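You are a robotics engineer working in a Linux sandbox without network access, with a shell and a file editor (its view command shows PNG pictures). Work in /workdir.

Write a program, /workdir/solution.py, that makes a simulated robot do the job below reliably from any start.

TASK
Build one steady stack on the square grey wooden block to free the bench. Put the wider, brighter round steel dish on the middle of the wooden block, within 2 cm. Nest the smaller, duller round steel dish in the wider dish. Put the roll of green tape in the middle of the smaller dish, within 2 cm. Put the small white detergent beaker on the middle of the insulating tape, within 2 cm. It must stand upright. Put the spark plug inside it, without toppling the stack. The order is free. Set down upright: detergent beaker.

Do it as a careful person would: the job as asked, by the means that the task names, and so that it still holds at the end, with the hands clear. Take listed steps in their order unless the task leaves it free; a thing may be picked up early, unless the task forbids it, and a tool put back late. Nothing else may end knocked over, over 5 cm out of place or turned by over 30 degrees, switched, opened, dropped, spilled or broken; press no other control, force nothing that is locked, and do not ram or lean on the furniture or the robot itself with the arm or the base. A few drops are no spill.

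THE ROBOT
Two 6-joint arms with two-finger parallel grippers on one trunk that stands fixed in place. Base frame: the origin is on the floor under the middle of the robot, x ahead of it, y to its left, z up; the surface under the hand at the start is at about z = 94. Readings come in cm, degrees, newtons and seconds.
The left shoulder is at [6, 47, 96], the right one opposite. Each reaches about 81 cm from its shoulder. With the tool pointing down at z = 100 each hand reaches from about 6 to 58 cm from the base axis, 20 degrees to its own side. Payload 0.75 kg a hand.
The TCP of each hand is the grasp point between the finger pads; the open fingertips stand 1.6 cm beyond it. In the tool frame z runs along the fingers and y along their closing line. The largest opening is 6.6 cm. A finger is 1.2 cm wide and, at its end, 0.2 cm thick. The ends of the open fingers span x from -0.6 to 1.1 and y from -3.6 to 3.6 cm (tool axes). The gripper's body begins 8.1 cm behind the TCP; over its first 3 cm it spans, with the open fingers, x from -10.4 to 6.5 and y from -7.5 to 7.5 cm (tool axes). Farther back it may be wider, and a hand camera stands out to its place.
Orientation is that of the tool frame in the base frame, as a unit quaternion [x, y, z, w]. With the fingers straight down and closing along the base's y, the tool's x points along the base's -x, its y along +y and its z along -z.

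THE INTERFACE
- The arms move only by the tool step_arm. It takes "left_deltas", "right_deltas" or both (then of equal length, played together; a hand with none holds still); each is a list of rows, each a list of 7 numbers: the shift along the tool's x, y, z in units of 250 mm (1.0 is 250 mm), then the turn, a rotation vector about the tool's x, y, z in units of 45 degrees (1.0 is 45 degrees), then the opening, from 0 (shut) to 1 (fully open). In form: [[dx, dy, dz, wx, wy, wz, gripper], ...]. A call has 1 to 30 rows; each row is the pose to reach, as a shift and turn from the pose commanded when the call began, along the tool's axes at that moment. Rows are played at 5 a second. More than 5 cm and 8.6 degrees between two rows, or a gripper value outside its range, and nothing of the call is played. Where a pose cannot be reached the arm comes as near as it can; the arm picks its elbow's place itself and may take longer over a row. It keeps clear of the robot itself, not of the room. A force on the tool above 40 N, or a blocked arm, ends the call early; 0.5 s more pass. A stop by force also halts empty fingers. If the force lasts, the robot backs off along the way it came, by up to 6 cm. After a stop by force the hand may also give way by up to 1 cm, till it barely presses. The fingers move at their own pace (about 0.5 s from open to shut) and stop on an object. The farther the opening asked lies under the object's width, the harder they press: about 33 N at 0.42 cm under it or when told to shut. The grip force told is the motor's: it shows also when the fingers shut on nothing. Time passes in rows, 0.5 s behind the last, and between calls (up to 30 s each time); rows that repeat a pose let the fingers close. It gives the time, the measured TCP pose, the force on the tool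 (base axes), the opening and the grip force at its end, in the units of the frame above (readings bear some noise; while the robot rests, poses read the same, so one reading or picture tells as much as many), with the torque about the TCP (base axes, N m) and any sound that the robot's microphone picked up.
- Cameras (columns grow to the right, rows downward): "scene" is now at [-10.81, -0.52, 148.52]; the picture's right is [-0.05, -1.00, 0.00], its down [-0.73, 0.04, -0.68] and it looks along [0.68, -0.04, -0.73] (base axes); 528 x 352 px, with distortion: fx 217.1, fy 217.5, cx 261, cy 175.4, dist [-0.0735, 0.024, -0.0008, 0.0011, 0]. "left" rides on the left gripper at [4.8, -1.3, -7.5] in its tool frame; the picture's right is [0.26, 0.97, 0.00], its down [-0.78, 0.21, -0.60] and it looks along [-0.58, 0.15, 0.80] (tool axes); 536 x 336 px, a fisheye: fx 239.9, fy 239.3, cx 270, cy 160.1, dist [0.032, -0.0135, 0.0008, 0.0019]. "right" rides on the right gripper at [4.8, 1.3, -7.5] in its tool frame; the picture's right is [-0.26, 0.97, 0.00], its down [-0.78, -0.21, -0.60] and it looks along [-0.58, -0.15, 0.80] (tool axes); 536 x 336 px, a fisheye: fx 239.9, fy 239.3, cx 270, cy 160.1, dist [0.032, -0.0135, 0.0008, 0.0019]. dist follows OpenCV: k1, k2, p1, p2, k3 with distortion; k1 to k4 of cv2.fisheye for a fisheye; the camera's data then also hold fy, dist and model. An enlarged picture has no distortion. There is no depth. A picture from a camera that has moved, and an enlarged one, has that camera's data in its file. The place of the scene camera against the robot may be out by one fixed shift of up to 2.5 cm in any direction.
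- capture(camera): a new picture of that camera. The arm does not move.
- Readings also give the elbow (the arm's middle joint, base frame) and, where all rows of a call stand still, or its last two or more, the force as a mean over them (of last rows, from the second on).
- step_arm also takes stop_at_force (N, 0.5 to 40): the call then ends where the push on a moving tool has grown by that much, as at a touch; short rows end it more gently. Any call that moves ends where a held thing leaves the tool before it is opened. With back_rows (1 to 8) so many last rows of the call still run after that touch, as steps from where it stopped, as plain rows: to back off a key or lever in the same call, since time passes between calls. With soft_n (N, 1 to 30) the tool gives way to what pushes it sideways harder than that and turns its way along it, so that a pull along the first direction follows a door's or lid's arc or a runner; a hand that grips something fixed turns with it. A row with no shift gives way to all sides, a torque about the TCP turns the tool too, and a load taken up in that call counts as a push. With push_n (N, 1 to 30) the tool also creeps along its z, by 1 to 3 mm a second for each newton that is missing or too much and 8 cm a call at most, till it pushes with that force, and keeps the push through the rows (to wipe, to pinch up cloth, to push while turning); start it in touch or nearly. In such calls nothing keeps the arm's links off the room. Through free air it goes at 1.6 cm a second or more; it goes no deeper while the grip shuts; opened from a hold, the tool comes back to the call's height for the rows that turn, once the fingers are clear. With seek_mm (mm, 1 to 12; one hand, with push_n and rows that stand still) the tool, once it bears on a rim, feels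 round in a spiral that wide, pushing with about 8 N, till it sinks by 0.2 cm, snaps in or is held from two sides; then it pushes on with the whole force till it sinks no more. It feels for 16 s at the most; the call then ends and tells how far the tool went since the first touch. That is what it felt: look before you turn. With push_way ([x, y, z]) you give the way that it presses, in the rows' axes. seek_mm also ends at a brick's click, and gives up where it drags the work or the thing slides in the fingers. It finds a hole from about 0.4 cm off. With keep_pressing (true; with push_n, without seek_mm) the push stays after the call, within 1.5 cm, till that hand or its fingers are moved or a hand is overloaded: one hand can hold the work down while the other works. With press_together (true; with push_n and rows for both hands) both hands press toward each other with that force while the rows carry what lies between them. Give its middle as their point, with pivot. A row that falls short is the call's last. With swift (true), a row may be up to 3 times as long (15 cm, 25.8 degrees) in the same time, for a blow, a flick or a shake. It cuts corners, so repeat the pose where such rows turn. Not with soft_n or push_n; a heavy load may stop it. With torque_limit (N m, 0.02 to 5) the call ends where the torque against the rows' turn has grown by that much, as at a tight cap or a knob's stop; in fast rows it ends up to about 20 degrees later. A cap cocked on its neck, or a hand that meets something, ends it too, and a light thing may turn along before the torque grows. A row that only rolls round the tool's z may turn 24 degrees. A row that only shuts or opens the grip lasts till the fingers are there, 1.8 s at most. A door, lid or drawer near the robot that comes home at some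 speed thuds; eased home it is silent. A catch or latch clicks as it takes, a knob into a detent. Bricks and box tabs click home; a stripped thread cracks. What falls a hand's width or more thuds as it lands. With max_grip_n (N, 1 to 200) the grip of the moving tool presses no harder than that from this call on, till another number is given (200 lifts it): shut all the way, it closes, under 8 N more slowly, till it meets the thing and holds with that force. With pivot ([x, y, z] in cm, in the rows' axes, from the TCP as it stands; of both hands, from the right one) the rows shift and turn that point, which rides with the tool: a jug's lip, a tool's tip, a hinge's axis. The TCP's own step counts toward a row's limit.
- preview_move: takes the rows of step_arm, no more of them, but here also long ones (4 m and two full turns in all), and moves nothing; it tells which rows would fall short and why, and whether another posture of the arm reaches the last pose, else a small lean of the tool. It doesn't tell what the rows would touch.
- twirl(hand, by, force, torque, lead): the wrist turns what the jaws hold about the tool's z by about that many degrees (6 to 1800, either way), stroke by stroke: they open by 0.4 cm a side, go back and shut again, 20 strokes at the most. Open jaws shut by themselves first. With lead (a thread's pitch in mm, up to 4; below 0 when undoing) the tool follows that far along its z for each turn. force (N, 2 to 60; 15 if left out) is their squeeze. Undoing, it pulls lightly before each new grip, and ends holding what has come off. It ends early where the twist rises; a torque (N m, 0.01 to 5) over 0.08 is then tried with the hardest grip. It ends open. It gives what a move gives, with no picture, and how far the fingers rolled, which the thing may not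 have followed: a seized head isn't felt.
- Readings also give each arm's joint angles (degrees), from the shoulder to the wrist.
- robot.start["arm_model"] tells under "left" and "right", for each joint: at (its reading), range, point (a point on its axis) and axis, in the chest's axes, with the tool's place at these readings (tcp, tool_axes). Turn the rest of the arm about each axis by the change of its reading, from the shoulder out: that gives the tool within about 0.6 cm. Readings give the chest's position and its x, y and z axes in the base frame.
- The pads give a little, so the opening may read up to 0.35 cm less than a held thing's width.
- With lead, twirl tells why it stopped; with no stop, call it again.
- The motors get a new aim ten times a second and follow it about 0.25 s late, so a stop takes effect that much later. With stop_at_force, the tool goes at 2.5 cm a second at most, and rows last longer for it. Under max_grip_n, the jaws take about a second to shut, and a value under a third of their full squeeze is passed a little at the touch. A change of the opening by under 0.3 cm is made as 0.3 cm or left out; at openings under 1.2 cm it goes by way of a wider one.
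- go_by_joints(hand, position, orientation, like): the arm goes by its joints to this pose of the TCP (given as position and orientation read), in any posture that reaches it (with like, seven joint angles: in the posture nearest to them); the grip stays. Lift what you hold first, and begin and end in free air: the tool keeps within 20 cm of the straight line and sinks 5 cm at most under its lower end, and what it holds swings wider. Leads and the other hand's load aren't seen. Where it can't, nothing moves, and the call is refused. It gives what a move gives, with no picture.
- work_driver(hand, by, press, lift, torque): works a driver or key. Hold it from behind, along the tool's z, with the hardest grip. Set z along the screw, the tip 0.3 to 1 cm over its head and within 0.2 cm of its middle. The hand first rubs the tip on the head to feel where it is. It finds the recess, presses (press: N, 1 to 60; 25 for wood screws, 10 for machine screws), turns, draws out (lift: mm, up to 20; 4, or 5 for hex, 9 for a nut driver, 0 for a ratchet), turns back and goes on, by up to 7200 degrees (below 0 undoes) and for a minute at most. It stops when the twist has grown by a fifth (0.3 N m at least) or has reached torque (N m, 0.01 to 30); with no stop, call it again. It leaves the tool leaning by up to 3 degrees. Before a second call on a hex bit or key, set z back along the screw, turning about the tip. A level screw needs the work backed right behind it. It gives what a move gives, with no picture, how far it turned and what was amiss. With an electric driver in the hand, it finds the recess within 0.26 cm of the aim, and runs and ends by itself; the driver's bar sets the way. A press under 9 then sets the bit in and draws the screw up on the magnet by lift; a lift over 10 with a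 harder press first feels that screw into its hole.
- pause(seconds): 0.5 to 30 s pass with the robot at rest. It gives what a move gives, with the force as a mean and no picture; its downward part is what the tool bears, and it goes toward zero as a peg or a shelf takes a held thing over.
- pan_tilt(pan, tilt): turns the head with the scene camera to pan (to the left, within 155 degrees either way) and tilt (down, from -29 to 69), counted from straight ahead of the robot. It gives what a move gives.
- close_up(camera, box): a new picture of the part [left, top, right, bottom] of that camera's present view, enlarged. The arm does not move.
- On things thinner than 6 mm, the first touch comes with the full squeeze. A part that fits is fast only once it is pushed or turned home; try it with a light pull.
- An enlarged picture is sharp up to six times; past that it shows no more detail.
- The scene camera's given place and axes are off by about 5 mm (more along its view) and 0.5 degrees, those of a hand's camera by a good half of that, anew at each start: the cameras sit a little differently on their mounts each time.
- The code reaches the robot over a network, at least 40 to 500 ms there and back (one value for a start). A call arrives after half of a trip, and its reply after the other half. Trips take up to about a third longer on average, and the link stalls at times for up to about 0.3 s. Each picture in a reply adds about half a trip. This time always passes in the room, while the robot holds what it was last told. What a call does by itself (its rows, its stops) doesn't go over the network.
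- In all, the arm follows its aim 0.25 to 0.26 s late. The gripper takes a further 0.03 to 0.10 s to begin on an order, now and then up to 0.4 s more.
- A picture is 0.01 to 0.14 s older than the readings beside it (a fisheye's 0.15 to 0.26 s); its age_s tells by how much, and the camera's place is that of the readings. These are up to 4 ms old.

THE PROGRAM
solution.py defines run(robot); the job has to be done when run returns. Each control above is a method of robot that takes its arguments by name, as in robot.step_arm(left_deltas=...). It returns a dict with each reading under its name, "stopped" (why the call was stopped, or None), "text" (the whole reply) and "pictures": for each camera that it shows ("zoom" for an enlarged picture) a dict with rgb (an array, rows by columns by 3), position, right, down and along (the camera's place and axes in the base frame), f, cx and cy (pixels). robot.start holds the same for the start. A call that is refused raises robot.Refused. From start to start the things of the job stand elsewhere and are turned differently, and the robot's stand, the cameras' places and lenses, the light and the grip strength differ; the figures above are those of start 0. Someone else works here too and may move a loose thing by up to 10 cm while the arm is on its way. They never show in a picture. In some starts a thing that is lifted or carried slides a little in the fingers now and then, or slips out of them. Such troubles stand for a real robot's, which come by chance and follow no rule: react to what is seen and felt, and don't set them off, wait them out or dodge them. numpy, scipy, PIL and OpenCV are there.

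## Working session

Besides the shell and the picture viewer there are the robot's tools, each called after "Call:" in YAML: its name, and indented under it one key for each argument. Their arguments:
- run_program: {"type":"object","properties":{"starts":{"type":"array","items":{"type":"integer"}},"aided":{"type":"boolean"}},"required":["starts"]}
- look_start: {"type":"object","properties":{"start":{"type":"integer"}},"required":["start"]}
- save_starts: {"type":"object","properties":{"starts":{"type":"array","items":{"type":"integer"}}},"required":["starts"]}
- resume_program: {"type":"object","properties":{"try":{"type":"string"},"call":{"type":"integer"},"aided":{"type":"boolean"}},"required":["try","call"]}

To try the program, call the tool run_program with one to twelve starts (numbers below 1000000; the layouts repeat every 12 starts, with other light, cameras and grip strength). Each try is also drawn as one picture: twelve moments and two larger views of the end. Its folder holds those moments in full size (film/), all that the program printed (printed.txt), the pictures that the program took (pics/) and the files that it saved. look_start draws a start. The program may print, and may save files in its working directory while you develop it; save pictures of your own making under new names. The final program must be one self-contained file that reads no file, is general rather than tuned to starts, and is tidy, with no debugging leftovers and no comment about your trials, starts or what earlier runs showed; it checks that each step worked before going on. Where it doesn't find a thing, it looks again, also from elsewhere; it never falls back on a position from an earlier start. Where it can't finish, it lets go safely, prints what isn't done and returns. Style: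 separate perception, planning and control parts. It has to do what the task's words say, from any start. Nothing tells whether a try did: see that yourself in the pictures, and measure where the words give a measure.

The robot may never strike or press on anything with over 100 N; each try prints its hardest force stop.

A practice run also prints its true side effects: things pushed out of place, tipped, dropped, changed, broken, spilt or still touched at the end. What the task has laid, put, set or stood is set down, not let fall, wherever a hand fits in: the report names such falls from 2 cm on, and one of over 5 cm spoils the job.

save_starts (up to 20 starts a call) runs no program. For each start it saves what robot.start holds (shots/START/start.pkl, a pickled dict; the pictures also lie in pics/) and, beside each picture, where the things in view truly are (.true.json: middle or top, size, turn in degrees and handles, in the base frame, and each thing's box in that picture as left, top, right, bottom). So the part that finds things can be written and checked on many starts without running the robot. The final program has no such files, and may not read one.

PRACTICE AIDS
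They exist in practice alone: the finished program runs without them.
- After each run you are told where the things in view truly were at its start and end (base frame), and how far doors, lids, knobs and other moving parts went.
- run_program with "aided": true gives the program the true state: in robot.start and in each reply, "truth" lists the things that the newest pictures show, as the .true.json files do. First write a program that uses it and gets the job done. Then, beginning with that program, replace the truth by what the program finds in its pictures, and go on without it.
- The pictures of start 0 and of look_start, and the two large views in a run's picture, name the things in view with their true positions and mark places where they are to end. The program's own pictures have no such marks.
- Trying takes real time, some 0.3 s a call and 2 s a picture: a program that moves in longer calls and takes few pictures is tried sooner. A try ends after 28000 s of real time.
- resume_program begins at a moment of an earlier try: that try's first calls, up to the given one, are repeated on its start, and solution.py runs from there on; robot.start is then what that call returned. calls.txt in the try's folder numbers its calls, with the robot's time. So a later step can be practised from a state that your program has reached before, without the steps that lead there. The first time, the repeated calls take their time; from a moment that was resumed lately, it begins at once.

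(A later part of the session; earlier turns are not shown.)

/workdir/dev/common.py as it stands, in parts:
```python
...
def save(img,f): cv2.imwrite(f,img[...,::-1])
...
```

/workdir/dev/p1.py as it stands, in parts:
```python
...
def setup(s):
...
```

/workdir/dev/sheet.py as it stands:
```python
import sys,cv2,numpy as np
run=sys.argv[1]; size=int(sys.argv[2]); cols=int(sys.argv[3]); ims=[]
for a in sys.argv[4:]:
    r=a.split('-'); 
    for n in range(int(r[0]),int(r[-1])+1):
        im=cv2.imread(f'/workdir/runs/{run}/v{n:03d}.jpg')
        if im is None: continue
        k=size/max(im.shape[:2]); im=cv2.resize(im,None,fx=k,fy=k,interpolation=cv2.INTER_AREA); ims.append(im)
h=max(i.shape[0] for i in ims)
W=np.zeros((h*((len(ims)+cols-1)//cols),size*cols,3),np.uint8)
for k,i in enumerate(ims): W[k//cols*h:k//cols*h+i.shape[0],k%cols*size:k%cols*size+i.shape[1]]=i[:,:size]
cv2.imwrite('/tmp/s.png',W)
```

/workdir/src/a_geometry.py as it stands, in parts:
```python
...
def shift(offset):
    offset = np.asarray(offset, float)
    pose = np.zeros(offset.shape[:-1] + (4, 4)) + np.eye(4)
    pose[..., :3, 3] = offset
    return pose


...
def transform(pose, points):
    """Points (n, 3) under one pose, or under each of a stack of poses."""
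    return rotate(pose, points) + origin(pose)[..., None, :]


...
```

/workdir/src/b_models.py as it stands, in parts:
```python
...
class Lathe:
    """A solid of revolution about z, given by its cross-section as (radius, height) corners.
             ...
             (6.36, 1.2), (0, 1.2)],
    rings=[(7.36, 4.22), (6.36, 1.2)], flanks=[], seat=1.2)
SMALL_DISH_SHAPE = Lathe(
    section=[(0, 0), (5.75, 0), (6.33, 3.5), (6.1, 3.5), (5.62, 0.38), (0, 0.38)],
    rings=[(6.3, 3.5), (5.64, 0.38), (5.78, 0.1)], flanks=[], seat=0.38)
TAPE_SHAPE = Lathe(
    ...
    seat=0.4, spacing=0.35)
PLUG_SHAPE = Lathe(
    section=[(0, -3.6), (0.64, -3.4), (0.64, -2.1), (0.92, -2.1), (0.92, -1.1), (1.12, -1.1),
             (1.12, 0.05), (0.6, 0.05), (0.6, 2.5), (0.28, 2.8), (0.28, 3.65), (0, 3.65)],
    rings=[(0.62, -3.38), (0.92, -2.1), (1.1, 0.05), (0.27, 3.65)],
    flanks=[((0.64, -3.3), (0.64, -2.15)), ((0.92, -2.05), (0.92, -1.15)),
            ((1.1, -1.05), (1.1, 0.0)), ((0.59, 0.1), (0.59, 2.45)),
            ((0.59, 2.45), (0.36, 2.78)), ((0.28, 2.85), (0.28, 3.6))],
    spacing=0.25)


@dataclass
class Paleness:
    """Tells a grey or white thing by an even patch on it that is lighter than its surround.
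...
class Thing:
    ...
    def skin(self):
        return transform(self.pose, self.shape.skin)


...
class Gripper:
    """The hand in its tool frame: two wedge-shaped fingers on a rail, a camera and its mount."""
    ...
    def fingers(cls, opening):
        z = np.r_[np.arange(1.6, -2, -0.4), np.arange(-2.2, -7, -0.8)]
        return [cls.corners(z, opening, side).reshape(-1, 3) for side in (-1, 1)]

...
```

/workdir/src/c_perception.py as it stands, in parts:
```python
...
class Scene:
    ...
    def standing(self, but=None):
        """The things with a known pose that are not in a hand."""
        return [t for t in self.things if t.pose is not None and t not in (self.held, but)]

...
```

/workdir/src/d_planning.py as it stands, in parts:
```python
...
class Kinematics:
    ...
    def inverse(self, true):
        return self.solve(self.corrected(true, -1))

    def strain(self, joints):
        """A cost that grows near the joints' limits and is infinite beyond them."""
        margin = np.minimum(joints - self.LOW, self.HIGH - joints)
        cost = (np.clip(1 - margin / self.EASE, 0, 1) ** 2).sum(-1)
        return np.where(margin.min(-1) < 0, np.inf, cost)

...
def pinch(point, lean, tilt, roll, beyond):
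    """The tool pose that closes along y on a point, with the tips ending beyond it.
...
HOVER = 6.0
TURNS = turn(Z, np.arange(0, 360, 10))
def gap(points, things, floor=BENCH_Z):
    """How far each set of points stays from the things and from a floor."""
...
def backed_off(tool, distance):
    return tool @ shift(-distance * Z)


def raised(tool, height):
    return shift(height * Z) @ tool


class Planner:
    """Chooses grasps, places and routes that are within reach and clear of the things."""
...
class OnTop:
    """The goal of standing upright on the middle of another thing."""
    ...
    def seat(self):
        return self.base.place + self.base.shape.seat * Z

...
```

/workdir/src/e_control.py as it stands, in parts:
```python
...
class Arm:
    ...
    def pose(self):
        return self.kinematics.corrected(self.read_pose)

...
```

```bash
cd /workdir && ls runs/ runs/007_start9 | head -80 && python3 dev/sheet.py 007_start9 330 6 2-37 && grep -v '^     ' runs/007_start9/log.txt | cut -c1-170 | sed -n 1,60p
```

```text
runs/:
002_start7
003_start9
004_start4
004_start9
005_start9
006_start0
006_start1
006_start10
006_start11
006_start19
006_start2
006_start3
006_start4
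006_start5
006_start6
006_start7
006_start8
007_start5
007_start9

runs/007_start9:
calls.txt
film
film.png
log.txt
pics
printed.txt
solution.py
v001.jpg
v002.jpg
v002.pkl
v003.jpg
v003.pkl
v004.jpg
v004.pkl
v005.jpg
v005.pkl
v006.jpg
v006.pkl
v007.jpg
v007.pkl
v008.jpg
v008.pkl
v009.jpg
v009.pkl
v010.jpg
v010.pkl
v011.jpg
v011.pkl
v012.jpg
v012.pkl
v013.jpg
v013.pkl
v014.jpg
v014.pkl
v015.jpg
v015.pkl
v016.jpg
v016.pkl
v017.jpg
v017.pkl
v018.jpg
v018.pkl
v019.jpg
v019.pkl
v020.jpg
v020.pkl
v021.jpg
v021.pkl
v022.jpg
v022.pkl
v023.jpg
v023.pkl
v024.jpg
v024.pkl
v025.jpg
v025.pkl
v026.jpg
v026.pkl
  c1 t2 l to [ 29.58  47.   116.29] miss [-0.24 -0.05  0.3 ] 1.3 F[10. -0. 12.] w6.6 trail [ 0.4  0.6  0.  -0.6 -0.   0.2] 
#1 scan 
  c9 t18 l to [ 33.72  20.85 115.01] miss [0.01 0.04 0.09] 0.6 F[-10.  10. -10.] w6.6 trail [ 0.  -0.5  0.9  0.3  0.2 -0.1] 
  mount left [-0.08  0.09 -0.09]
#2 look c10 1.7s bias [ 0.    0.    0.03  1.07  0.63 -3.16]
== pick wide dish left cost 0.0 q [-64.  41.  53.  -3.  70. -81.] grasp [-3.16  6.47  3.87] [ 0.14 -0.24 -0.96]
  c11 t23 l to [ 29.41  -1.8  103.64] miss [-0.01 -0.13 -0.17] 0.3 F[-10.  20.  -7.] w2.25 trail [-0.  -0.3  1.1  0.5 -0.2 -0.1] 
#3 look c12 1.1s bias [ 0.09  0.05 -0.07  1.09  1.26 -3.2 ]
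  c13 t26 l to [ 29.57  -2.61 100.76] miss [ 0.1   0.08 -0.14] 0.5 F[ 2. -3.  8.] w2.25 trail [ 0.2 -0.1 -0.4  0.3  0.5 -0.2] 
#4 look c14 0.9s bias [ 0.1   0.   -0.04  1.34  1.17 -3.33]
  c15 t29 l to [29.82 -3.38 97.88] miss [ 0.12  0.   -0.19] 0.4 F[ 3. -3.  6.] w2.25 trail [ 0.1  0.2 -0.7  0.5  0.6 -0.2] 
  c16 grip (0.0, 40.0) w0.27 f21.6 moved [ 0.06 -0.16  0.05] F[ 4. -7.  8.] 
  c17 t33 l to [ 30.01  -3.54 101.74] miss [ 0.06  0.09 -0.15] 0.7 F[-11.  22. -11.] w0.24 trail [-0.   0.3  1.1  0.4 -0.2 -0.1] 
#5 look c18 1.2s bias [ 0.1   0.   -0.04  1.34  1.17 -3.33]
== place wide dish
  c19 t38 l to [ 27.8   20.59 110.79] miss [-0.22 -0.22 -0.48] 0.7 F[  9. -11.   6.] w0.24 trail [-0.6  1.4  0.2  0.6 -0.  -0.4] 
#6 look c20 2.1s bias [ 0.06  0.03 -0.04  1.45  1.39 -3.31]
  c21 t40 l to [ 27.78  20.44 106.23] miss [ 0.23  0.23 -0.18] 0.6 F[ 10. -12.   4.] w0.24 trail [-0.   1.5  0.  -0.   0.5  0.1] 
  c22 t42 l to [ 27.78  20.44 106.23] miss [ 0.04 -0.01 -0.33] 0.3 F[ 9. -8. -0.] w0.24 trail [0.1 1.5 0.3 0.5 0.1 0. ] 
  c23 t43 l to [ 27.78  20.44 106.23] miss [-0.01 -0.01 -0.23] 0.5 F[  0.  -2. -12.] w0.24 trail [-0.   1.5  1.2  0.3 -0.2 -0.2] 
#7 look c24 1.5s bias [ 0.06  0.03 -0.04  1.45  1.39 -3.31]
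  c25 t46 l to [ 27.87  20.55 104.29] miss [ 0.03  0.01 -0.02] 0.5 F[ 1. -3.  4.] w0.24 trail [-0.4  0.   0.3  0.7 -0.1 -0.6] 
#8 look c26 1.3s bias [ 0.06  0.05  0.    1.77  0.99 -3.11]
  c27 t49 l to [ 27.8   20.45 102.61] miss [0.16 0.15 0.15] 0.8 F[3. 1. 9.] w0.24 trail [-0.  -0.4 -0.   0.6  0.3 -0.3] 
  c28 grip (2.0,) w1.95 f0.2 moved [-0.02 -0.05  0.01] F[-1.  2.  5.] 
  c29 t53 l to [ 26.81  22.34 108.38] miss [0.09 0.14 0.21] 0.8 F[  1.  -2. -10.] w1.95 trail [-0.3  0.7  1.2  0.1 -0.6 -0.3] 
#9 look c30 1.2s bias [ 0.11 -0.   -0.01  2.08  1.02 -2.96]
== pick small dish left cost 0.0 q [  4. -11. 118. -12.  66. -32.] grasp [0.5  6.26 3.58] [ 0.   -0.19 -0.98]
  c31 t57 l to [ 30.97  45.74 103.47] miss [-0.03 -0.07  0.19] 1.2 F[ 1. -2.  4.] w2.25 trail [ 0.4 -0.8  0.3 -0.5 -0.6  0.5] 
#10 look c32 1.3s bias [-0.09 -0.14 -0.01  1.75  1.39 -3.92]
  c33 t60 l to [ 31.44  45.42 100.53] miss [0.18 0.08 0.11] 0.7 F[0. 2. 7.] w2.25 trail [ 0.5 -0.6  0.2 -0.7 -0.2  0.4] 
#11 look c34 1.0s bias [-0.14 -0.15  0.04  2.06  1.28 -4.05]
  c35 t63 l to [31.83 44.97 97.58] miss [ 0.07 -0.08  0.11] 0.2 F[0. 1. 8.] w2.25 trail [ 0.2 -0.5 -0.  -0.1  0.1 -0. ] 
  c36 grip (0.0, 40.0) w0.36 f22.3 moved [ 0.03 -0.03 -0.09] F[-1. -0.  8.] 
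  c37 t67 l to [ 31.93  44.85 101.6 ] miss [ 0.04 -0.02 -0.02] 0.6 F[  2.   0. -11.] w0.36 trail [ 0.3  1.1  1.1 -0.5 -0.5  0.8] 
#12 look c38 1.5s bias [-0.14 -0.15  0.04  2.06  1.28 -4.05]
== place small dish
  c39 t73 l to [ 36.79  16.   112.1 ] miss [ 0.01  0.1  -0.07] 0.4 F[-18.  16. -16.] w0.36 trail [ 0.3 -0.9  1.8  0.3 -0.9 -0.1] 
#13 look c40 1.7s bias [ 0.05 -0.35 -0.03  0.77  0.74 -3.76]
  c41 t76 l to [ 36.74  16.21 107.62] miss [ 0.18 -0.16 -0.65] 0.9 F[ 19. -16.   8.] w0.36 trail [ 0.1  2.  -0.1 -0.2  0.  -0.1] 
  c42 t78 l to [ 36.74  16.21 107.62] miss [ 0.04 -0.05 -0.26] 0.3 F[ 20. -16.   9.] w0.36 trail [-0.1  1.8  0.2  0.2 -0.2 -0.1] 
  c43 t79 l to [ 36.74  16.21 107.62] miss [-0.01  0.    0.1 ] 0.2 F[ 0. -0. -8.] w0.36 trail [-0.1  1.6  1.3  0.2 -0.7 -0.1] 
#14 look c44 1.9s bias [-0.   -0.34 -0.05  0.71  0.73 -3.91]
  c45 t82 l to [ 36.87  16.13 105.85] miss [0.04 0.02 0.01] 0.6 F[ 15. -12.   8.] w0.36 trail [ 0.1  1.2  0.2  0.2 -0.3  0. ] 
#15 look c46 1.6s bias [-0.06 -0.36 -0.12  0.89  0.41 -3.85]
  c47 t85 l to [ 36.94  16.04 104.34] miss [-0.05 -0.11 -0.23] 0.3 F[-2.  1.  2.] w0.36 trail [ 0.1 -0.5  0.2  0.1 -0.3 -0.1] 
  c48 grip (0.9,) w0.93 f0.0 moved [-0.08 -0.11 -0.04] F[ 2. -2.  6.] 
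  c49 t89 l to [ 37.92  16.04 109.96] miss [ 0.08 -0.1  -0.14] 0.4 F[-19.  15. -14.] w0.93 trail [-0.1 -0.5  1.3  0.1 -0.8  0.1] 
#16 look c50 1.4s bias [-0.02 -0.47 -0.05  0.78  0.75 -3.87]
== pick tape left cost 0.1 q [-30.  38.  61.  -8.  74.  47.] grasp [ 2.26 -0.73  2.21] [-0.03 -0.17 -0.98]
  c51 t93 l to [ 48.52  19.95 102.12] miss [ 0.06 -0.06  0.16] 0.2 F[ 3. -2.  7.] w3.33 trail [-0.  -0.3 -0.2 -0.1 -0.1 -0.1] 
#17 look c52 1.4s bias [-0.12 -0.47 -0.13  1.52  0.64 -3.85]
  c53 t95 l to [48.8  19.45 99.17] miss [-0.05 -0.01 -0.18] 0.3 F[-3.  2.  3.] w3.33 trail [ 0.1 -0.4  0.1  0.3 -0.2 -0.2] 
#18 look c54 1.3s bias [-0.17 -0.49 -0.12  1.57  0.5  -3.83]
  c55 t98 l to [48.92 18.94 96.21] miss [-0.01 -0.07  0.07] 0.3 F[ 4. -0.  7.] w3.33 trail [ 0.2 -0.2 -0.4  0.2  0.3 -0.1] 
  c56 grip (0.0, 40.0) w1.35 f22.1 moved [-0.01  0.01 -0.17] F[12. -6. 12.] 
  c57 t102 l to [ 48.9   18.89 100.11] miss [ 0.03 -0.04 -0.22] 0.4 F[-0.  0. -9.] w1.35 trail [ 0.1  2.1  0.9  0.  -0.4  0.2] 
#19 look c58 1.9s bias [-0.18 -0.48 -0.11  1.56  0.42 -3.89]
== place tape
  c59 t107 l to [ 32.5   15.87 110.8 ] miss [-0.08  0.07  0.06] 0.3 F[ 13. -14.   7.] w1.35 trail [ 0.1  1.4  0.2  0.3 -0.6  0. ] 
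```

View /tmp/s.png

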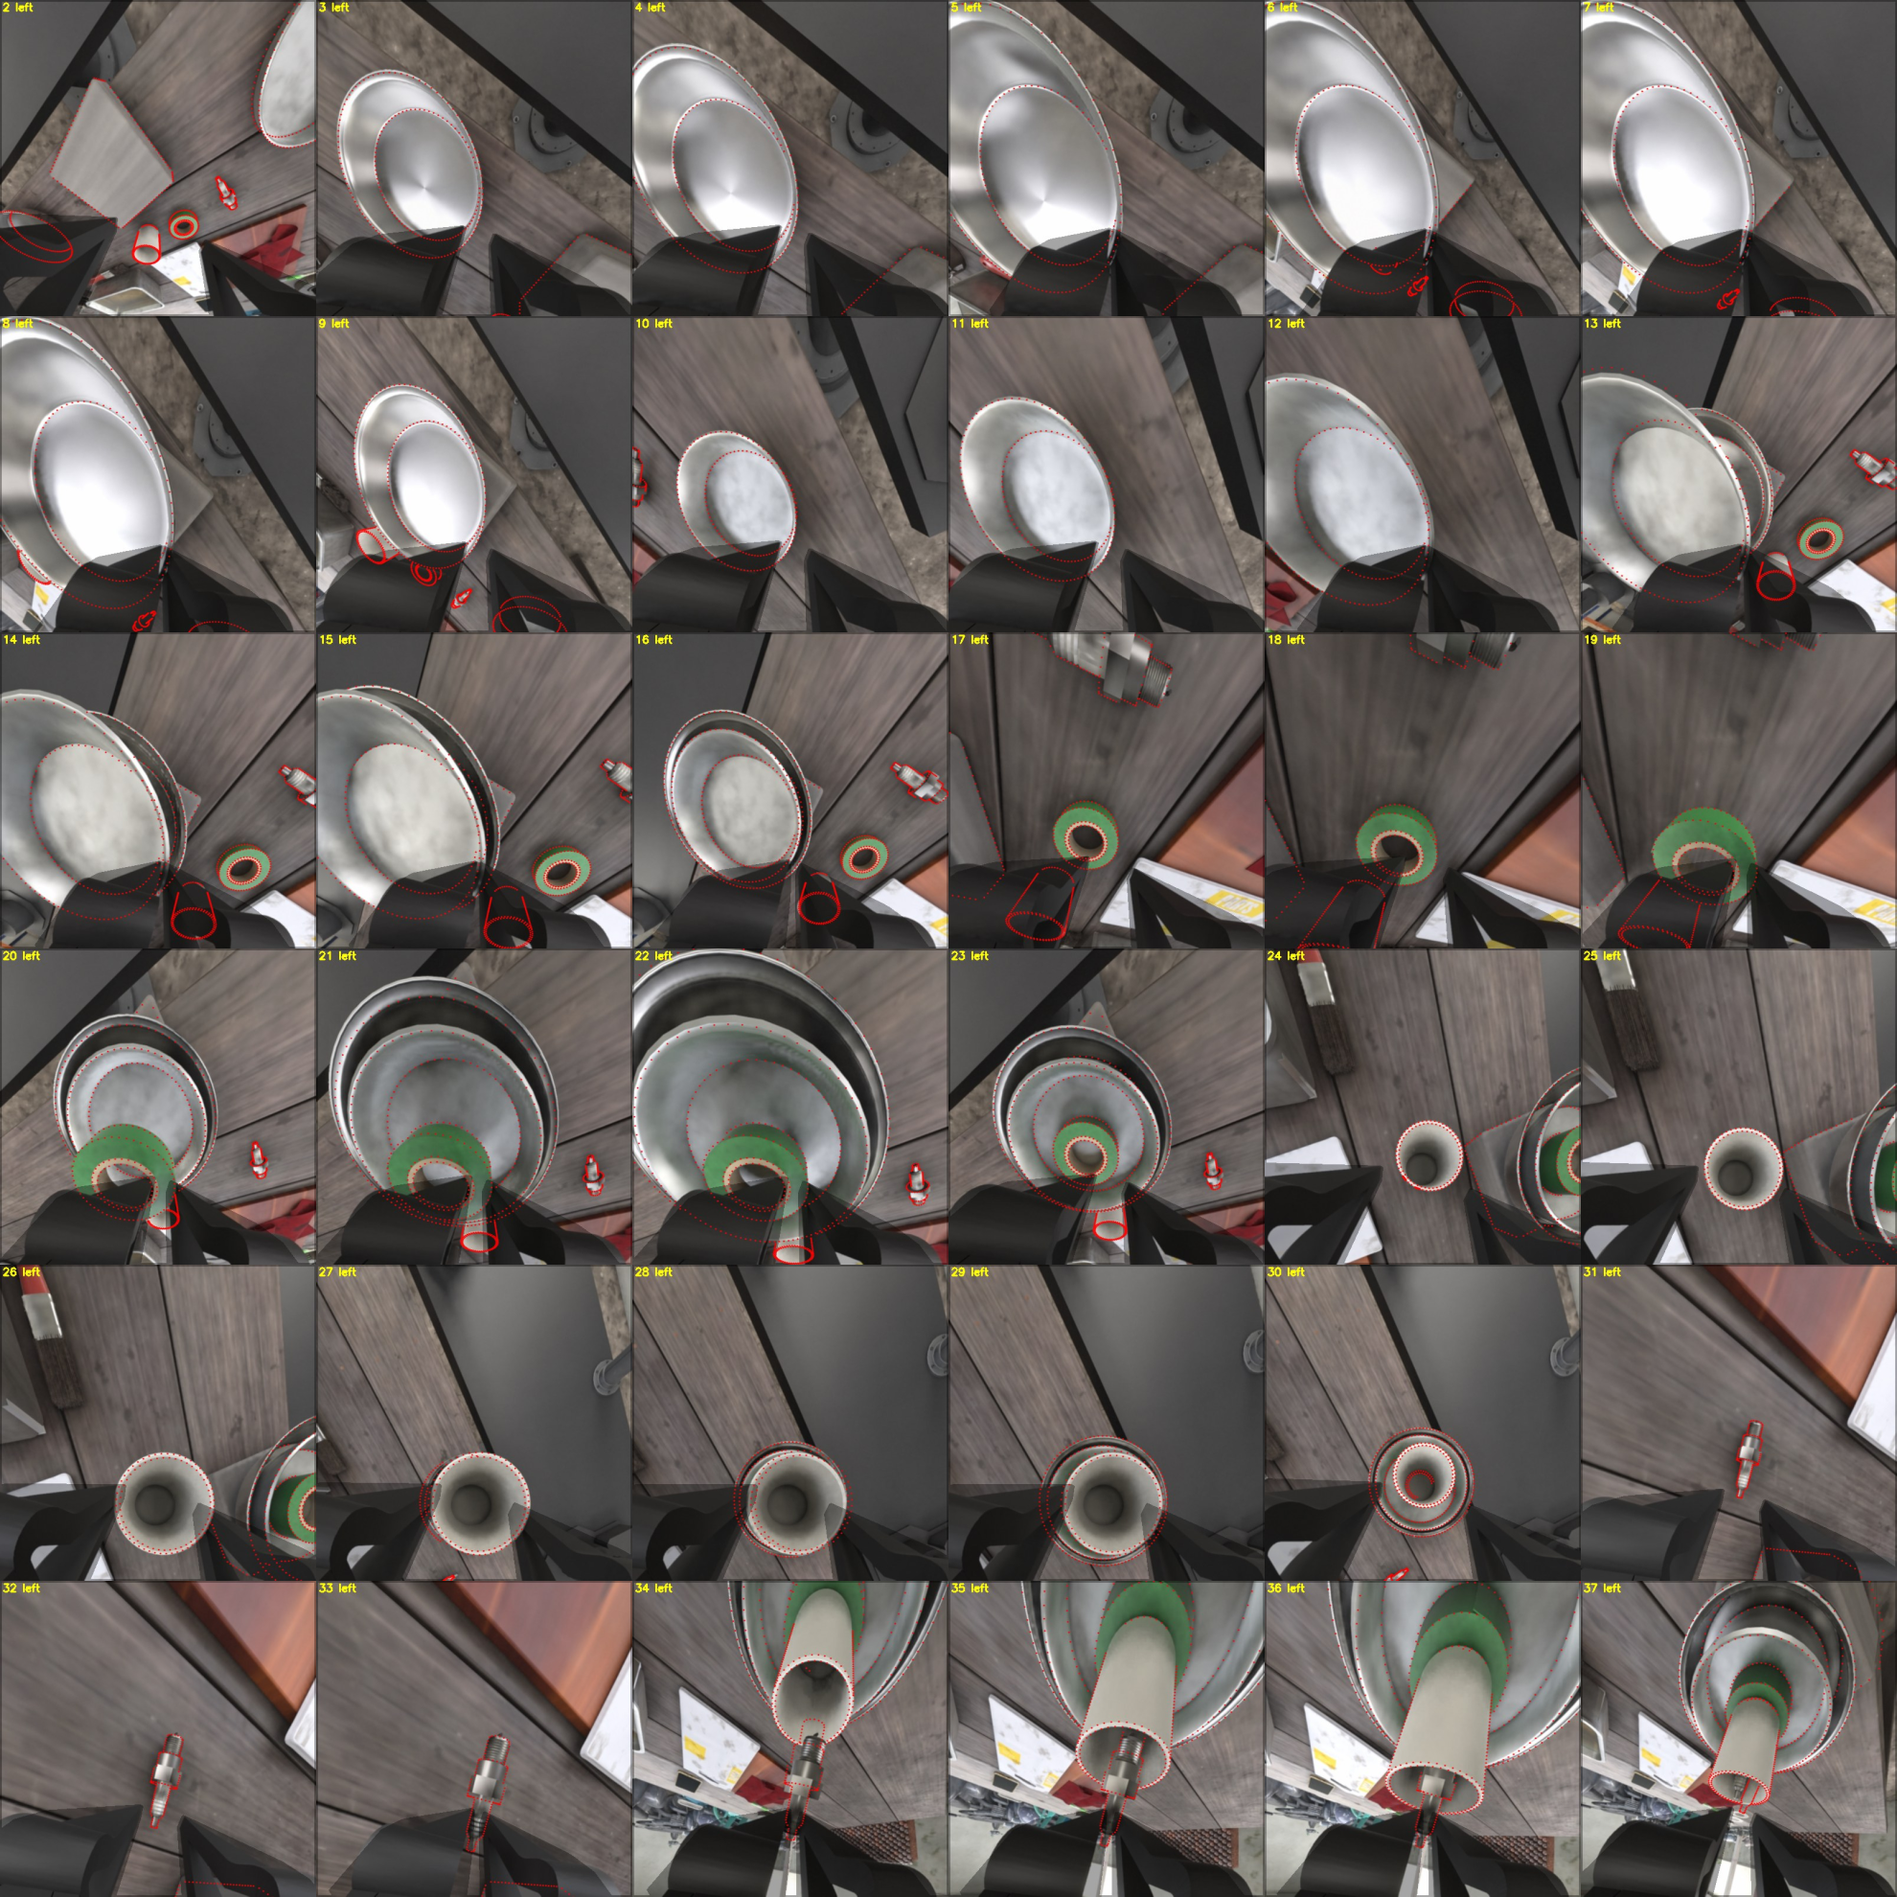

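```bash
cd /workdir && python3 - <<'E'
import re
p='src/b_models.py'; s=open(p).read()
a=s.index('PLUG_SHAPE = Lathe('); b=s.index('@dataclass\nclass Paleness')
s=s[:a]+'''PLUG_SHAPE = Lathe(
    section=[(0, -3.55), (0.64, -3.34), (0.64, -2.04), (0.92, -2.04), (0.92, -1.28), (1.16, -1.28),
             (1.16, -0.18), (0.59, -0.18), (0.59, 2.39), (0.24, 2.85), (0.24, 3.6), (0, 3.6)],
    rings=[(0.62, -3.34), (0.92, -2.04), (1.05, -0.18), (0.22, 3.6)],
    flanks=[((0.64, -3.3), (0.64, -2.1)), ((0.92, -2.0), (0.92, -1.32)),
            ((1.16, -1.24), (1.16, -0.22)), ((0.59, -0.12), (0.59, 2.39)),
            ((0.59, 2.39), (0.36, 2.8)), ((0.22, 2.88), (0.22, 3.55))],
    spacing=0.25)


'''+s[b:]
s=s.replace("(6.36, 1.2)], flanks=[], seat=1.2)","(6.36, 1.2)], flanks=[], seat=1.4)").replace("flanks=[], seat=0.38)","flanks=[], seat=0.4)")
open(p,'w').write(s)
E
cd dev && python3 p1.py 0 1 2 3 4 5 6 7 8 9 10 11 | cut -c1-190; cat > lay.py <<'E'
from p1 import *
img=np.full((3*330,4*480,3),255,np.uint8)
for s in range(12):
    sc,arms=setup(s); ox,oy=(s%4)*480+240,(s//4)*330+310
    P=lambda p:(int(ox-p[1]*3.2),int(oy-p[0]*3.2))
    cv2.rectangle(img,(ox-240,oy-310),(ox+239,oy+19),(0,0,0),1)
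    for y in(-47,47): cv2.circle(img,P((6,y)),5,(0,0,0),-1); cv2.circle(img,P((6,y)),int(58*3.2),(200,200,200),1)
    for t,c in zip(sc.things,[(120,120,120),(0,0,255),(0,150,255),(0,180,0),(255,0,255),(255,0,0)]):
        for q in t.skin(): cv2.circle(img,P(q),1,c,-1)
    cv2.putText(img,str(s),(ox-230,oy-285),0,.8,(0,0,0),2)
save(img,'/tmp/s.png')
E
python3 lay.py
```

```text
0 wide dish  r cost 0.0 (style 0.0 place 0.0) tilt 16/16 [ 21.  23.  81.   6.  91. 112.] [ 72.  30.  61. -16.  93.  12.] 0.0s 
0 small dish l cost 2.6 (style 0.6 place 2.1) tilt 32/32 [-32.  37.  65. -25.  98. -74.] [-69.  37.  53.  17.  63. 124.] 0.1s 
0 tape       l cost 6.2 (style 0.6 place 3.6) tilt 30/30 [ -46.   55.   36.  -18.   65. -142.] [ -65.   46.   39.  -13.   68. -153.] 0.1s 
0 beaker     r cost 0.0 (style 0.0 place 0.0) tilt 30/30 [ 30.  35.  62.  28.  70. 112.] [ 70.  24.  61. -30.  94. -92.] 0.0s 
0 spark plug l cost 11.9 (style 1.6 place 10.3) tilt 20/84 [-51.  36.  64.  10.  62. -28.] [-83.  45.  52.  87.  63. -94.] 0.6s (array([ 0.1, -0. ,  5.9]), 154)
1 wide dish  l cost 0.6 (style 0.6 place 0.0) tilt 34/34 [ -60.   48.   47.  -14.   54. -124.] [-16.  19.  83. -29.  96. -30.] 0.1s 
1 small dish l cost 1.7 (style 0.0 place 1.7) tilt 11/11 [-15.  36.  61.   0.  94.  92.] [-26.  28.  61. -10.  96.  23.] 0.2s 
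1 tape NONE
1 beaker     l cost 0.7 (style 0.0 place 0.0) tilt 30/30 [-50.  39.  54.  19.  63. -41.] [-25.  13.  75. -29.  84.  76.] 0.1s 
1 spark plug l cost 6.9 (style 0.6 place 5.2) tilt 20/44 [-25.  48.  44.  18.  96.  66.] [-54.   3.  90.  39.  64. -64.] 0.5s (array([0.3, 0. , 5. ]), 26)
2 wide dish  r cost 0.0 (style 0.0 place 0.0) tilt 16/16 [ 18. -11. 118. -16.  67. -19.] [ 63.  27.  65. -13.  97.  33.] 0.0s 
2 small dish r cost 1.8 (style 0.1 place 1.7) tilt 15/15 [ 59.  43.  50.   4.  73. -63.] [ 58.  30.  58. -14.  98.  66.] 0.2s 
2 tape       r cost 1.7 (style 0.0 place 0.5) tilt 0/0 [32. 38. 59. -0. 83. 86.] [ 45.  18.  76.  -0.  86. 125.] 0.2s 
2 beaker     r cost 0.0 (style 0.0 place 0.0) tilt 30/30 [ 8. 20. 84. 31. 72. 93.] [ 64.  17.  71. -29.  98. -79.] 0.0s 
2 spark plug NONE
3 wide dish  l cost 1.0 (style 1.0 place 0.0) tilt 43/43 [-59.  48.  49. -20.  43.  53.] [-49.   6. 102. -17.  32.  48.] 0.1s 
3 small dish l cost 1.7 (style 0.0 place 1.7) tilt 11/11 [-0. 38. 57. -9. 91. 37.] [-33.  31.  56. -11.  90. -14.] 0.2s 
3 tape       l cost 0.5 (style 0.0 place 0.5) tilt 0/0 [-24.  43.  51.   0.  86. -86.] [-44.  33.  55.   0.  92. -74.] 0.1s 
3 beaker     l cost 0.4 (style 0.2 place 0.0) tilt 40/40 [ -22.   48.   44.  -39.   76. -104.] [-29.  28.  60. -40.  86. -98.] 0.0s 
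3 spark plug l cost 6.9 (style 0.6 place 5.2) tilt 22/44 [-24.  53.  37.  22.  89.  64.] [-58.  20.  70.  39.  69. -66.] 0.4s (array([0.3, 0. , 5. ]), 26)
4 wide dish  l cost 0.3 (style 0.1 place 0.0) tilt 19/19 [ -62.   47.   44.   -2.   71. -116.] [-33.  31.  61. -18.  95. -12.] 0.1s 
4 small dish l cost 1.7 (style 0.0 place 1.7) tilt 11/11 [-22.  28.  74.  -2.  90.  80.] [-37.  28.  60. -11.  90.  -7.] 0.2s 
4 tape       l cost 0.5 (style 0.0 place 0.5) tilt 0/0 [-29.  43.  52.   0.  86. -29.] [-46.  32.  57.   0.  92. -16.] 0.2s 
4 beaker     l cost 1.3 (style 0.5 place 0.0) tilt 50/50 [-26.  50.  45. -50.  76. -95.] [-70.  26.  68.  50.  87.  87.] 0.1s 
4 spark plug l cost 3.5 (style 0.0 place 3.1) tilt 36/32 [ -3.  30.  81. -38.  70. -82.] [-60.  21.  64.  28.  79. -61.] 0.6s (array([0.3, 0. , 4.5]), 22)
5 wide dish  l cost 0.0 (style 0.0 place 0.0) tilt 16/16 [-55.  41.  53.  -3.  70. -79.] [-34.  33.  57. -15.  95.  15.] 0.0s 
5 small dish l cost 1.7 (style 0.0 place 1.7) tilt 11/11 [-24.  36.  61.   2.  94. 100.] [-37.  27.  62. -11.  91.   3.] 0.2s 
5 tape       l cost 0.7 (style 0.0 place 0.5) tilt 0/0 [-30.  41.  54.   0.  85. -46.] [-47.  25.  66.   0.  89. -37.] 0.2s 
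5 beaker     l cost 0.5 (style 0.2 place 0.0) tilt 40/40 [ -27.   49.   42.  -38.   76. -105.] [-65.   9.  85.  35.  65. 116.] 0.0s 
5 spark plug l cost 3.7 (style 0.0 place 3.7) tilt 36/28 [-15.  17.  98.  14.  30. -23.] [-60.  17.  68.  24.  81. 119.] 0.6s (array([0.3, 0. , 4.7]), 26)
6 wide dish  l cost 0.0 (style 0.0 place 0.0) tilt 16/16 [-59.  40.  54.  -1.  70. -87.] [-23.  26.  66. -13.  97.  36.] 0.0s 
6 small dish l cost 1.7 (style 0.0 place 1.7) tilt 11/11 [ -2.  23.  80.   5.  86. 116.] [-24.   4.  92. -10.  80. -23.] 0.2s 
6 tape       l cost 0.5 (style 0.0 place 0.5) tilt 0/0 [-12.  19.  88.   0.  73. -31.] [-38.  18.  77.  -0.  86.  62.] 0.2s 
6 beaker     l cost 0.0 (style 0.0 place 0.0) tilt 30/30 [-21.  42.  51. -30.  87. -91.] [-22.  16.  72. -29. 100. -75.] 0.0s 
6 spark plug l cost 6.4 (style 0.6 place 5.2) tilt 22/44 [ 11.  48.  45. -21.  95. -41.] [-56.  -4.  97.  39.  65. -66.] 0.4s (array([0.3, 0. , 5. ]), 26)
7 wide dish  l cost 0.0 (style 0.0 place 0.0) tilt 16/16 [  4.  39.  56. -15.  79. -23.] [ 11.  11.  87.   6.  97. 111.] 0.0s 
7 small dish l cost 1.7 (style 0.0 place 1.7) tilt 11/11 [ 63.  25.  77.   6.  87. 123.] [ 43. -25. 115.  -9.  83. -36.] 0.2s 
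7 tape       l cost 0.5 (style 0.0 place 0.5) tilt 0/0 [29. 26. 78. -0. 76. 48.] [ 21.  -6. 103.  -0.  83. 101.] 0.2s 
7 beaker     l cost 0.0 (style 0.0 place 0.0) tilt 30/30 [ 31.  35.  62. -29.  92. -73.] [  49.  -20.  107.  -29.   87. -101.] 0.0s 
7 spark plug l cost 4.9 (style 0.0 place 3.1) tilt 37/32 [24. 30. 80. 33. 88. 74.] [ 37. -27. 109. -19.  72.  39.] 0.6s (array([0.3, 0. , 4.5]), 22)
8 wide dish  l cost 0.3 (style 0.2 place 0.0) tilt 25/25 [-54.  44.  49. -12.  64.  69.] [-29.   6.  94. -26.  78. 129.] 0.1s 
8 small dish l cost 1.7 (style 0.0 place 1.7) tilt 11/11 [-5. 20. 85. -5. 85. 62.] [-34.  11.  84.  -9.  79. -33.] 0.2s 
8 tape       l cost 0.5 (style 0.0 place 0.5) tilt 0/0 [-26.  42.  54.   0.  85. -32.] [-42.  22.  70.   0.  87. -12.] 0.2s 
8 beaker     l cost 0.0 (style 0.0 place 0.0) tilt 30/30 [-34.  40.  53.  -9.  58.  18.] [-32.  23.  62. -30.  98.  95.] 0.0s 
8 spark plug l cost 4.3 (style 0.1 place 3.8) tilt 28/36 [-27.  46.  51.  20. 102.  47.] [-59.   9.  80.  32.  73. -63.] 0.6s (array([0.3, 0. , 4.7]), 26)
9 wide dish  l cost 0.0 (style 0.0 place 0.0) tilt 16/16 [-67.  41.  52.   2.  70. -96.] [-36.  30.  61. -15.  96.  23.] 0.0s 
9 small dish l cost 1.7 (style 0.0 place 1.7) tilt 11/11 [  3.  11.  96. -10.  78.  31.] [-41.   8.  87.  -8.  78. -40.] 0.2s 
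9 tape       l cost 0.7 (style 0.1 place 0.7) tilt 10/10 [-30.  40.  57.  -8.  77.  52.] [-55.  15.  80.   9.  80. -66.] 0.2s 
9 beaker     l cost 0.1 (style 0.0 place 0.0) tilt 30/30 [-31.  44.  47. -30.  87. -94.] [-65.   8.  83.  25.  73. 121.] 0.0s 
9 spark plug l cost 6.9 (style 0.1 place 5.1) tilt 30/32 [-32.   9. 106.  19.  40. -56.] [-66.  11.  77.  29.  79. 112.] 0.5s (array([0.3, 0. , 4.9]), 30)
10 wide dish  l cost 1.3 (style 1.0 place 0.0) tilt 43/43 [-62.  53.  41.  -7.  44.  34.] [-50. -17. 122.  22.  36.  -8.] 0.1s 
10 small dish l cost 1.7 (style 0.0 place 1.7) tilt 11/11 [ 20.   2. 106. -12.  72.   4.] [-15.   3.  93. -11.  82. -13.] 0.2s 
10 tape       l cost 0.5 (style 0.0 place 0.5) tilt 0/0 [-23.  44.  50.   0.  86. -26.] [-34.  12.  83.  -0.  84. 126.] 0.1s 
10 beaker     l cost 0.0 (style 0.0 place 0.0) tilt 30/30 [-43.  39.  54. -24.  67.  53.] [-48.   9.  80.  30.  95. -96.] 0.0s 
10 spark plug l cost 12.4 (style 1.6 place 10.3) tilt 22/84 [-11.  44.  52. -21.  92. 139.] [ -64.   12.  101.   79.  101. -115.] 0.2s (array([0.1, 0.1, 5.9]), 154)
11 wide dish  l cost 0.0 (style 0.0 place 0.0) tilt 16/16 [-56.  29.  72.  -3.  63. -80.] [-24.  31.  59. -15.  94.  16.] 0.0s 
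11 small dish l cost 1.7 (style 0.0 place 1.7) tilt 11/11 [ 13.  23.  80. -11.  80.  18.] [-28.  16.  78. -10.  81. -27.] 0.2s 
11 tape NONE
11 beaker     l cost 2.2 (style 0.0 place 0.0) tilt 30/30 [-51.  44.  46.  21.  68. -46.] [-28.  15.  73. -27.  78.  64.] 0.1s 
11 spark plug l cost 6.3 (style 0.0 place 3.1) tilt 37/32 [-25.  -1. 121.  21.  25. 132.] [-50.  12.  75.  25.  73. -53.] 0.6s (array([0.3, 0. , 4.5]), 22)
```

View /tmp/s.png

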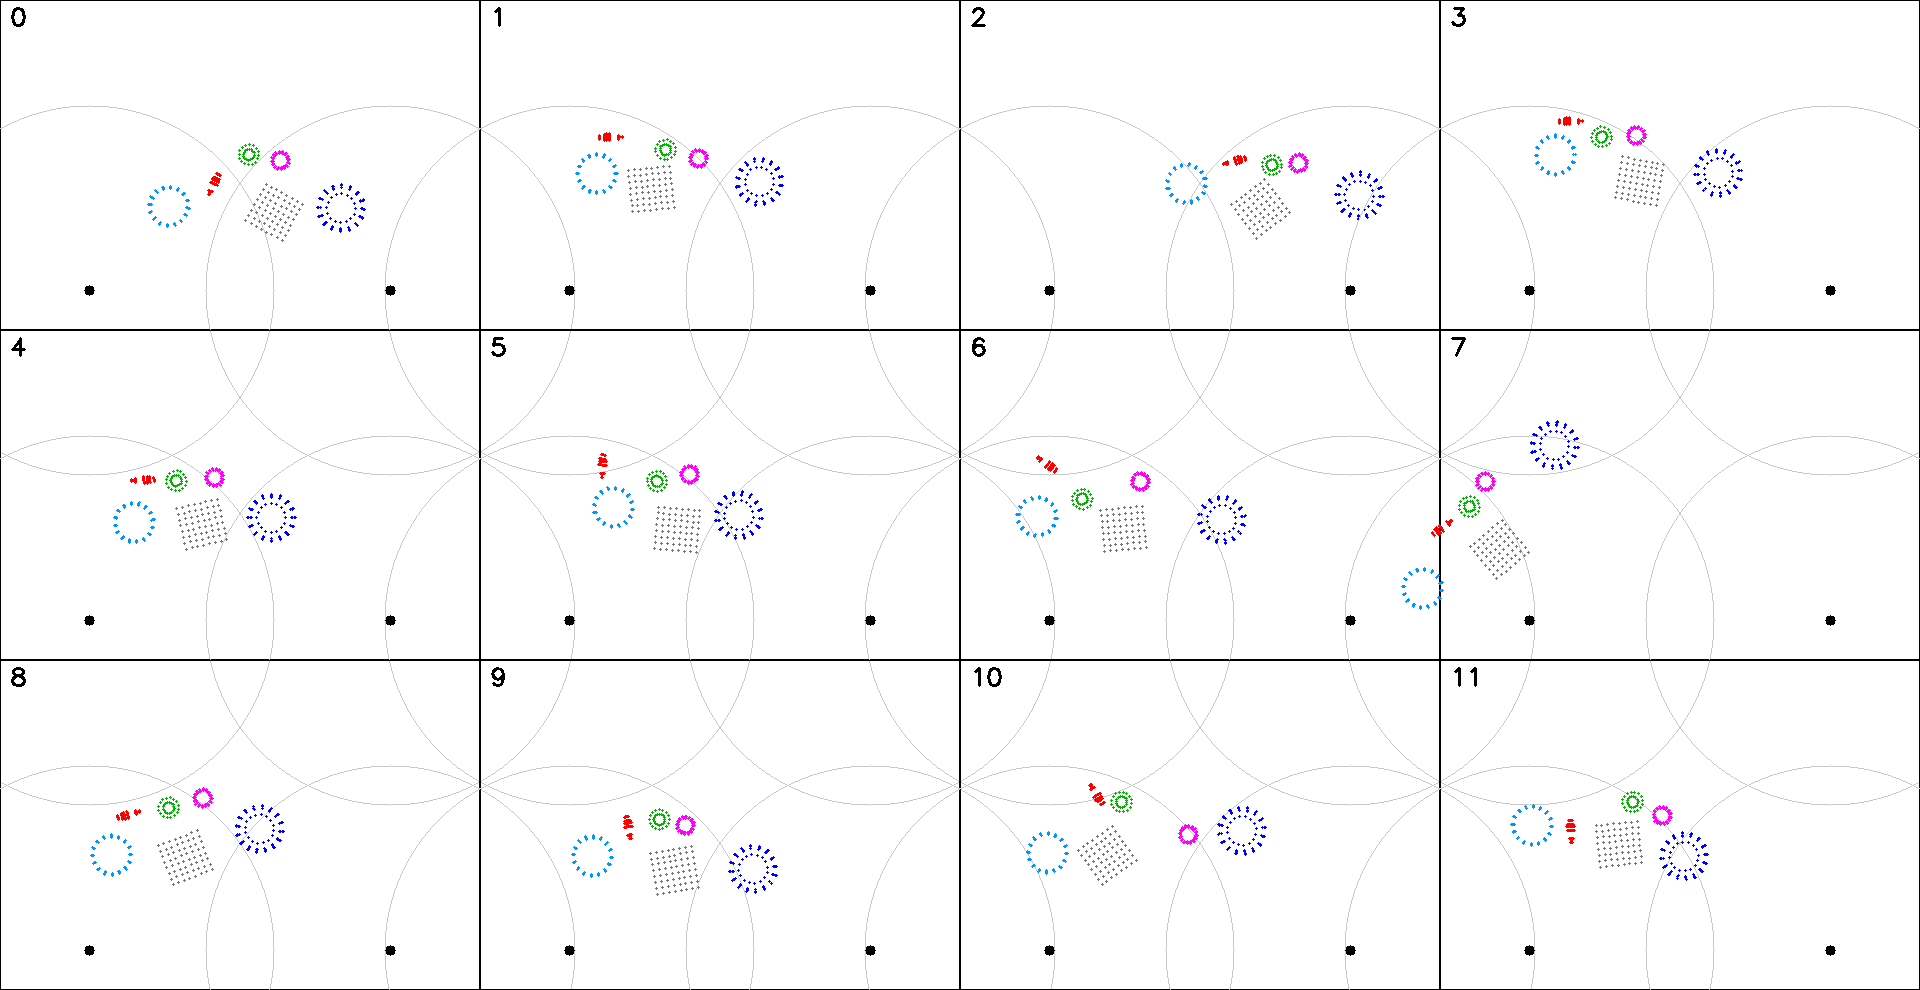

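```bash
cd /workdir/dev && cat > p2.py <<'E'
from p1 import *
def detail(P,k,tools,thing,opening):
    stations = np.stack([tools, backed_off(tools, 2), backed_off(tools, HOVER), raised(tools, HOVER)])
    joints = k.inverse(stations); st = k.strain(joints).max(0); others=P.scene.standing(but=thing)
    f = gap(transform(stations[:3], np.vstack(Gripper.fingers(opening))), others, -np.inf).min(0)
    tips = gap(transform(stations[0], np.vstack(Gripper.fingers(opening))), [])
    body = gap(transform(stations[:3:2], P.BODY), others).min(0)
    links = gap(k.links(joints[0]), others, -np.inf)
    return st,f,tips,body,links
for s in (1,11,0,2):
    sc,arms=setup(s); P=Planner(sc)
    for base,t in zip(sc.things,sc.things[1:3]): t.pose=shift(OnTop(base).seat())
    t=sc.things[3]; res=[]
    print(s,'tape',t.place,'block',sc.things[0].place,'beaker',sc.things[4].place)
    for a in arms:
      for lean,tilt,roll in product((-15,0,15),range(-50,51,10),(0,180)):
        g=pinch((0,2.35,1.2),lean,tilt,roll,.65)
        st,f,tips,body,links=detail(P,a.kinematics,t.pose@TURNS@g,t,3.3)
        for i in range(36):
            if np.isfinite(st[i]) and f[i]>.3 and links[i]>5: res.append((min(body[i],3)-.5*st[i],a.hand[0],lean,tilt,roll,i*10,st[i],f[i],tips[i],body[i],links[i]))
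    res.sort(reverse=True)
    for r in res[:4]+[r for r in res if r[2]==0][:3]: print('  ',r[1:6],np.array(r[6:]))
E
python3 p2.py; ls ../runs/007_start9/film
```

```text
1 tape [50.1 17.  94. ] block [37.8 21.5 94. ] beaker [47.4  6.7 94. ]
   ('l', -15, -30, 180, 230) [ 0.65  4.11 -0.01  2.31   inf]
   ('l', 15, 40, 180, 50) [ 0.    1.77 -0.06  1.84   inf]
   ('l', 15, 30, 180, 40) [ 0.04  2.16 -0.05  1.84   inf]
   ('l', 15, -40, 0, 270) [ 0.75  5.44 -0.06  2.14   inf]
   ('l', 0, -50, 0, 260) [0.   4.62 0.38 1.17  inf]
   ('l', 0, 50, 180, 60) [0.38 1.81 0.38 1.05  inf]
   ('l', 0, -40, 0, 260) [0.08 4.19 0.37 0.73  inf]
11 tape [52.5 14.8 94. ] block [39.3 19.1 94. ] beaker [48.2  5.6 94. ]
   ('l', 15, -40, 0, 270) [ 0.1   4.93 -0.06  1.48   inf]
   ('l', 15, 30, 180, 30) [ 0.21  2.09 -0.05  1.5    inf]
   ('l', 0, -50, 0, 250) [0.06 4.99 0.38 1.26  inf]
   ('l', -15, -40, 0, 230) [ 0.51  4.48 -0.06  1.45   inf]
   ('l', 0, -50, 0, 250) [0.06 4.99 0.38 1.26  inf]
   ('l', 0, -40, 180, 250) [0.27 4.74 0.41 1.21  inf]
   ('l', 0, -40, 0, 250) [0.43 4.64 0.37 1.13  inf]
0 tape [48.5 -2.8 94. ] block [ 30.5 -10.7  94. ] beaker [ 46.7 -12.6  94. ]
   ('l', 15, -30, 0, 150) [ 0.08  3.9  -0.05  3.01   inf]
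   ('l', 15, -30, 0, 160) [ 0.16  3.22 -0.05  2.98   inf]
   ('l', 0, -40, 0, 90) [0.23 7.12 0.37 2.9   inf]
   ('l', 15, -30, 0, 120) [ 0.55  7.01 -0.05  3.16   inf]
   ('l', 0, -40, 0, 90) [0.23 7.12 0.37 2.9   inf]
   ('l', 0, -40, 0, 100) [0.02 7.04 0.37 2.43  inf]
   ('l', 0, -40, 0, 110) [0.   6.69 0.37 2.35  inf]
2 tape [ 45.3 -22.5  94. ] block [ 31.6 -19.   94. ] beaker [ 45.9 -30.8  94. ]
   ('r', 15, 0, 0, 170) [0.84 2.66 0.12 2.9   inf]
   ('r', 15, 0, 0, 160) [0.23 2.37 0.12 2.3   inf]
   ('r', -15, -10, 180, 80) [0.4  0.82 0.05 2.06  inf]
   ('r', 0, 0, 0, 210) [0.   2.16 0.55 1.76  inf]
   ('r', 0, 0, 0, 210) [0.   2.16 0.55 1.76  inf]
   ('r', 0, 0, 0, 220) [0.   2.21 0.55 1.65  inf]
   ('r', 0, -10, 180, 120) [0.04 0.43 0.48 1.61  inf]
00_0s.png
01_18s.png
02_38s.png
03_49s.png
04_73s.png
05_85s.png
06_107s.png
07_120s.png
08_142s.png
09_161s.png
10_194s.png
11_211s.png
```

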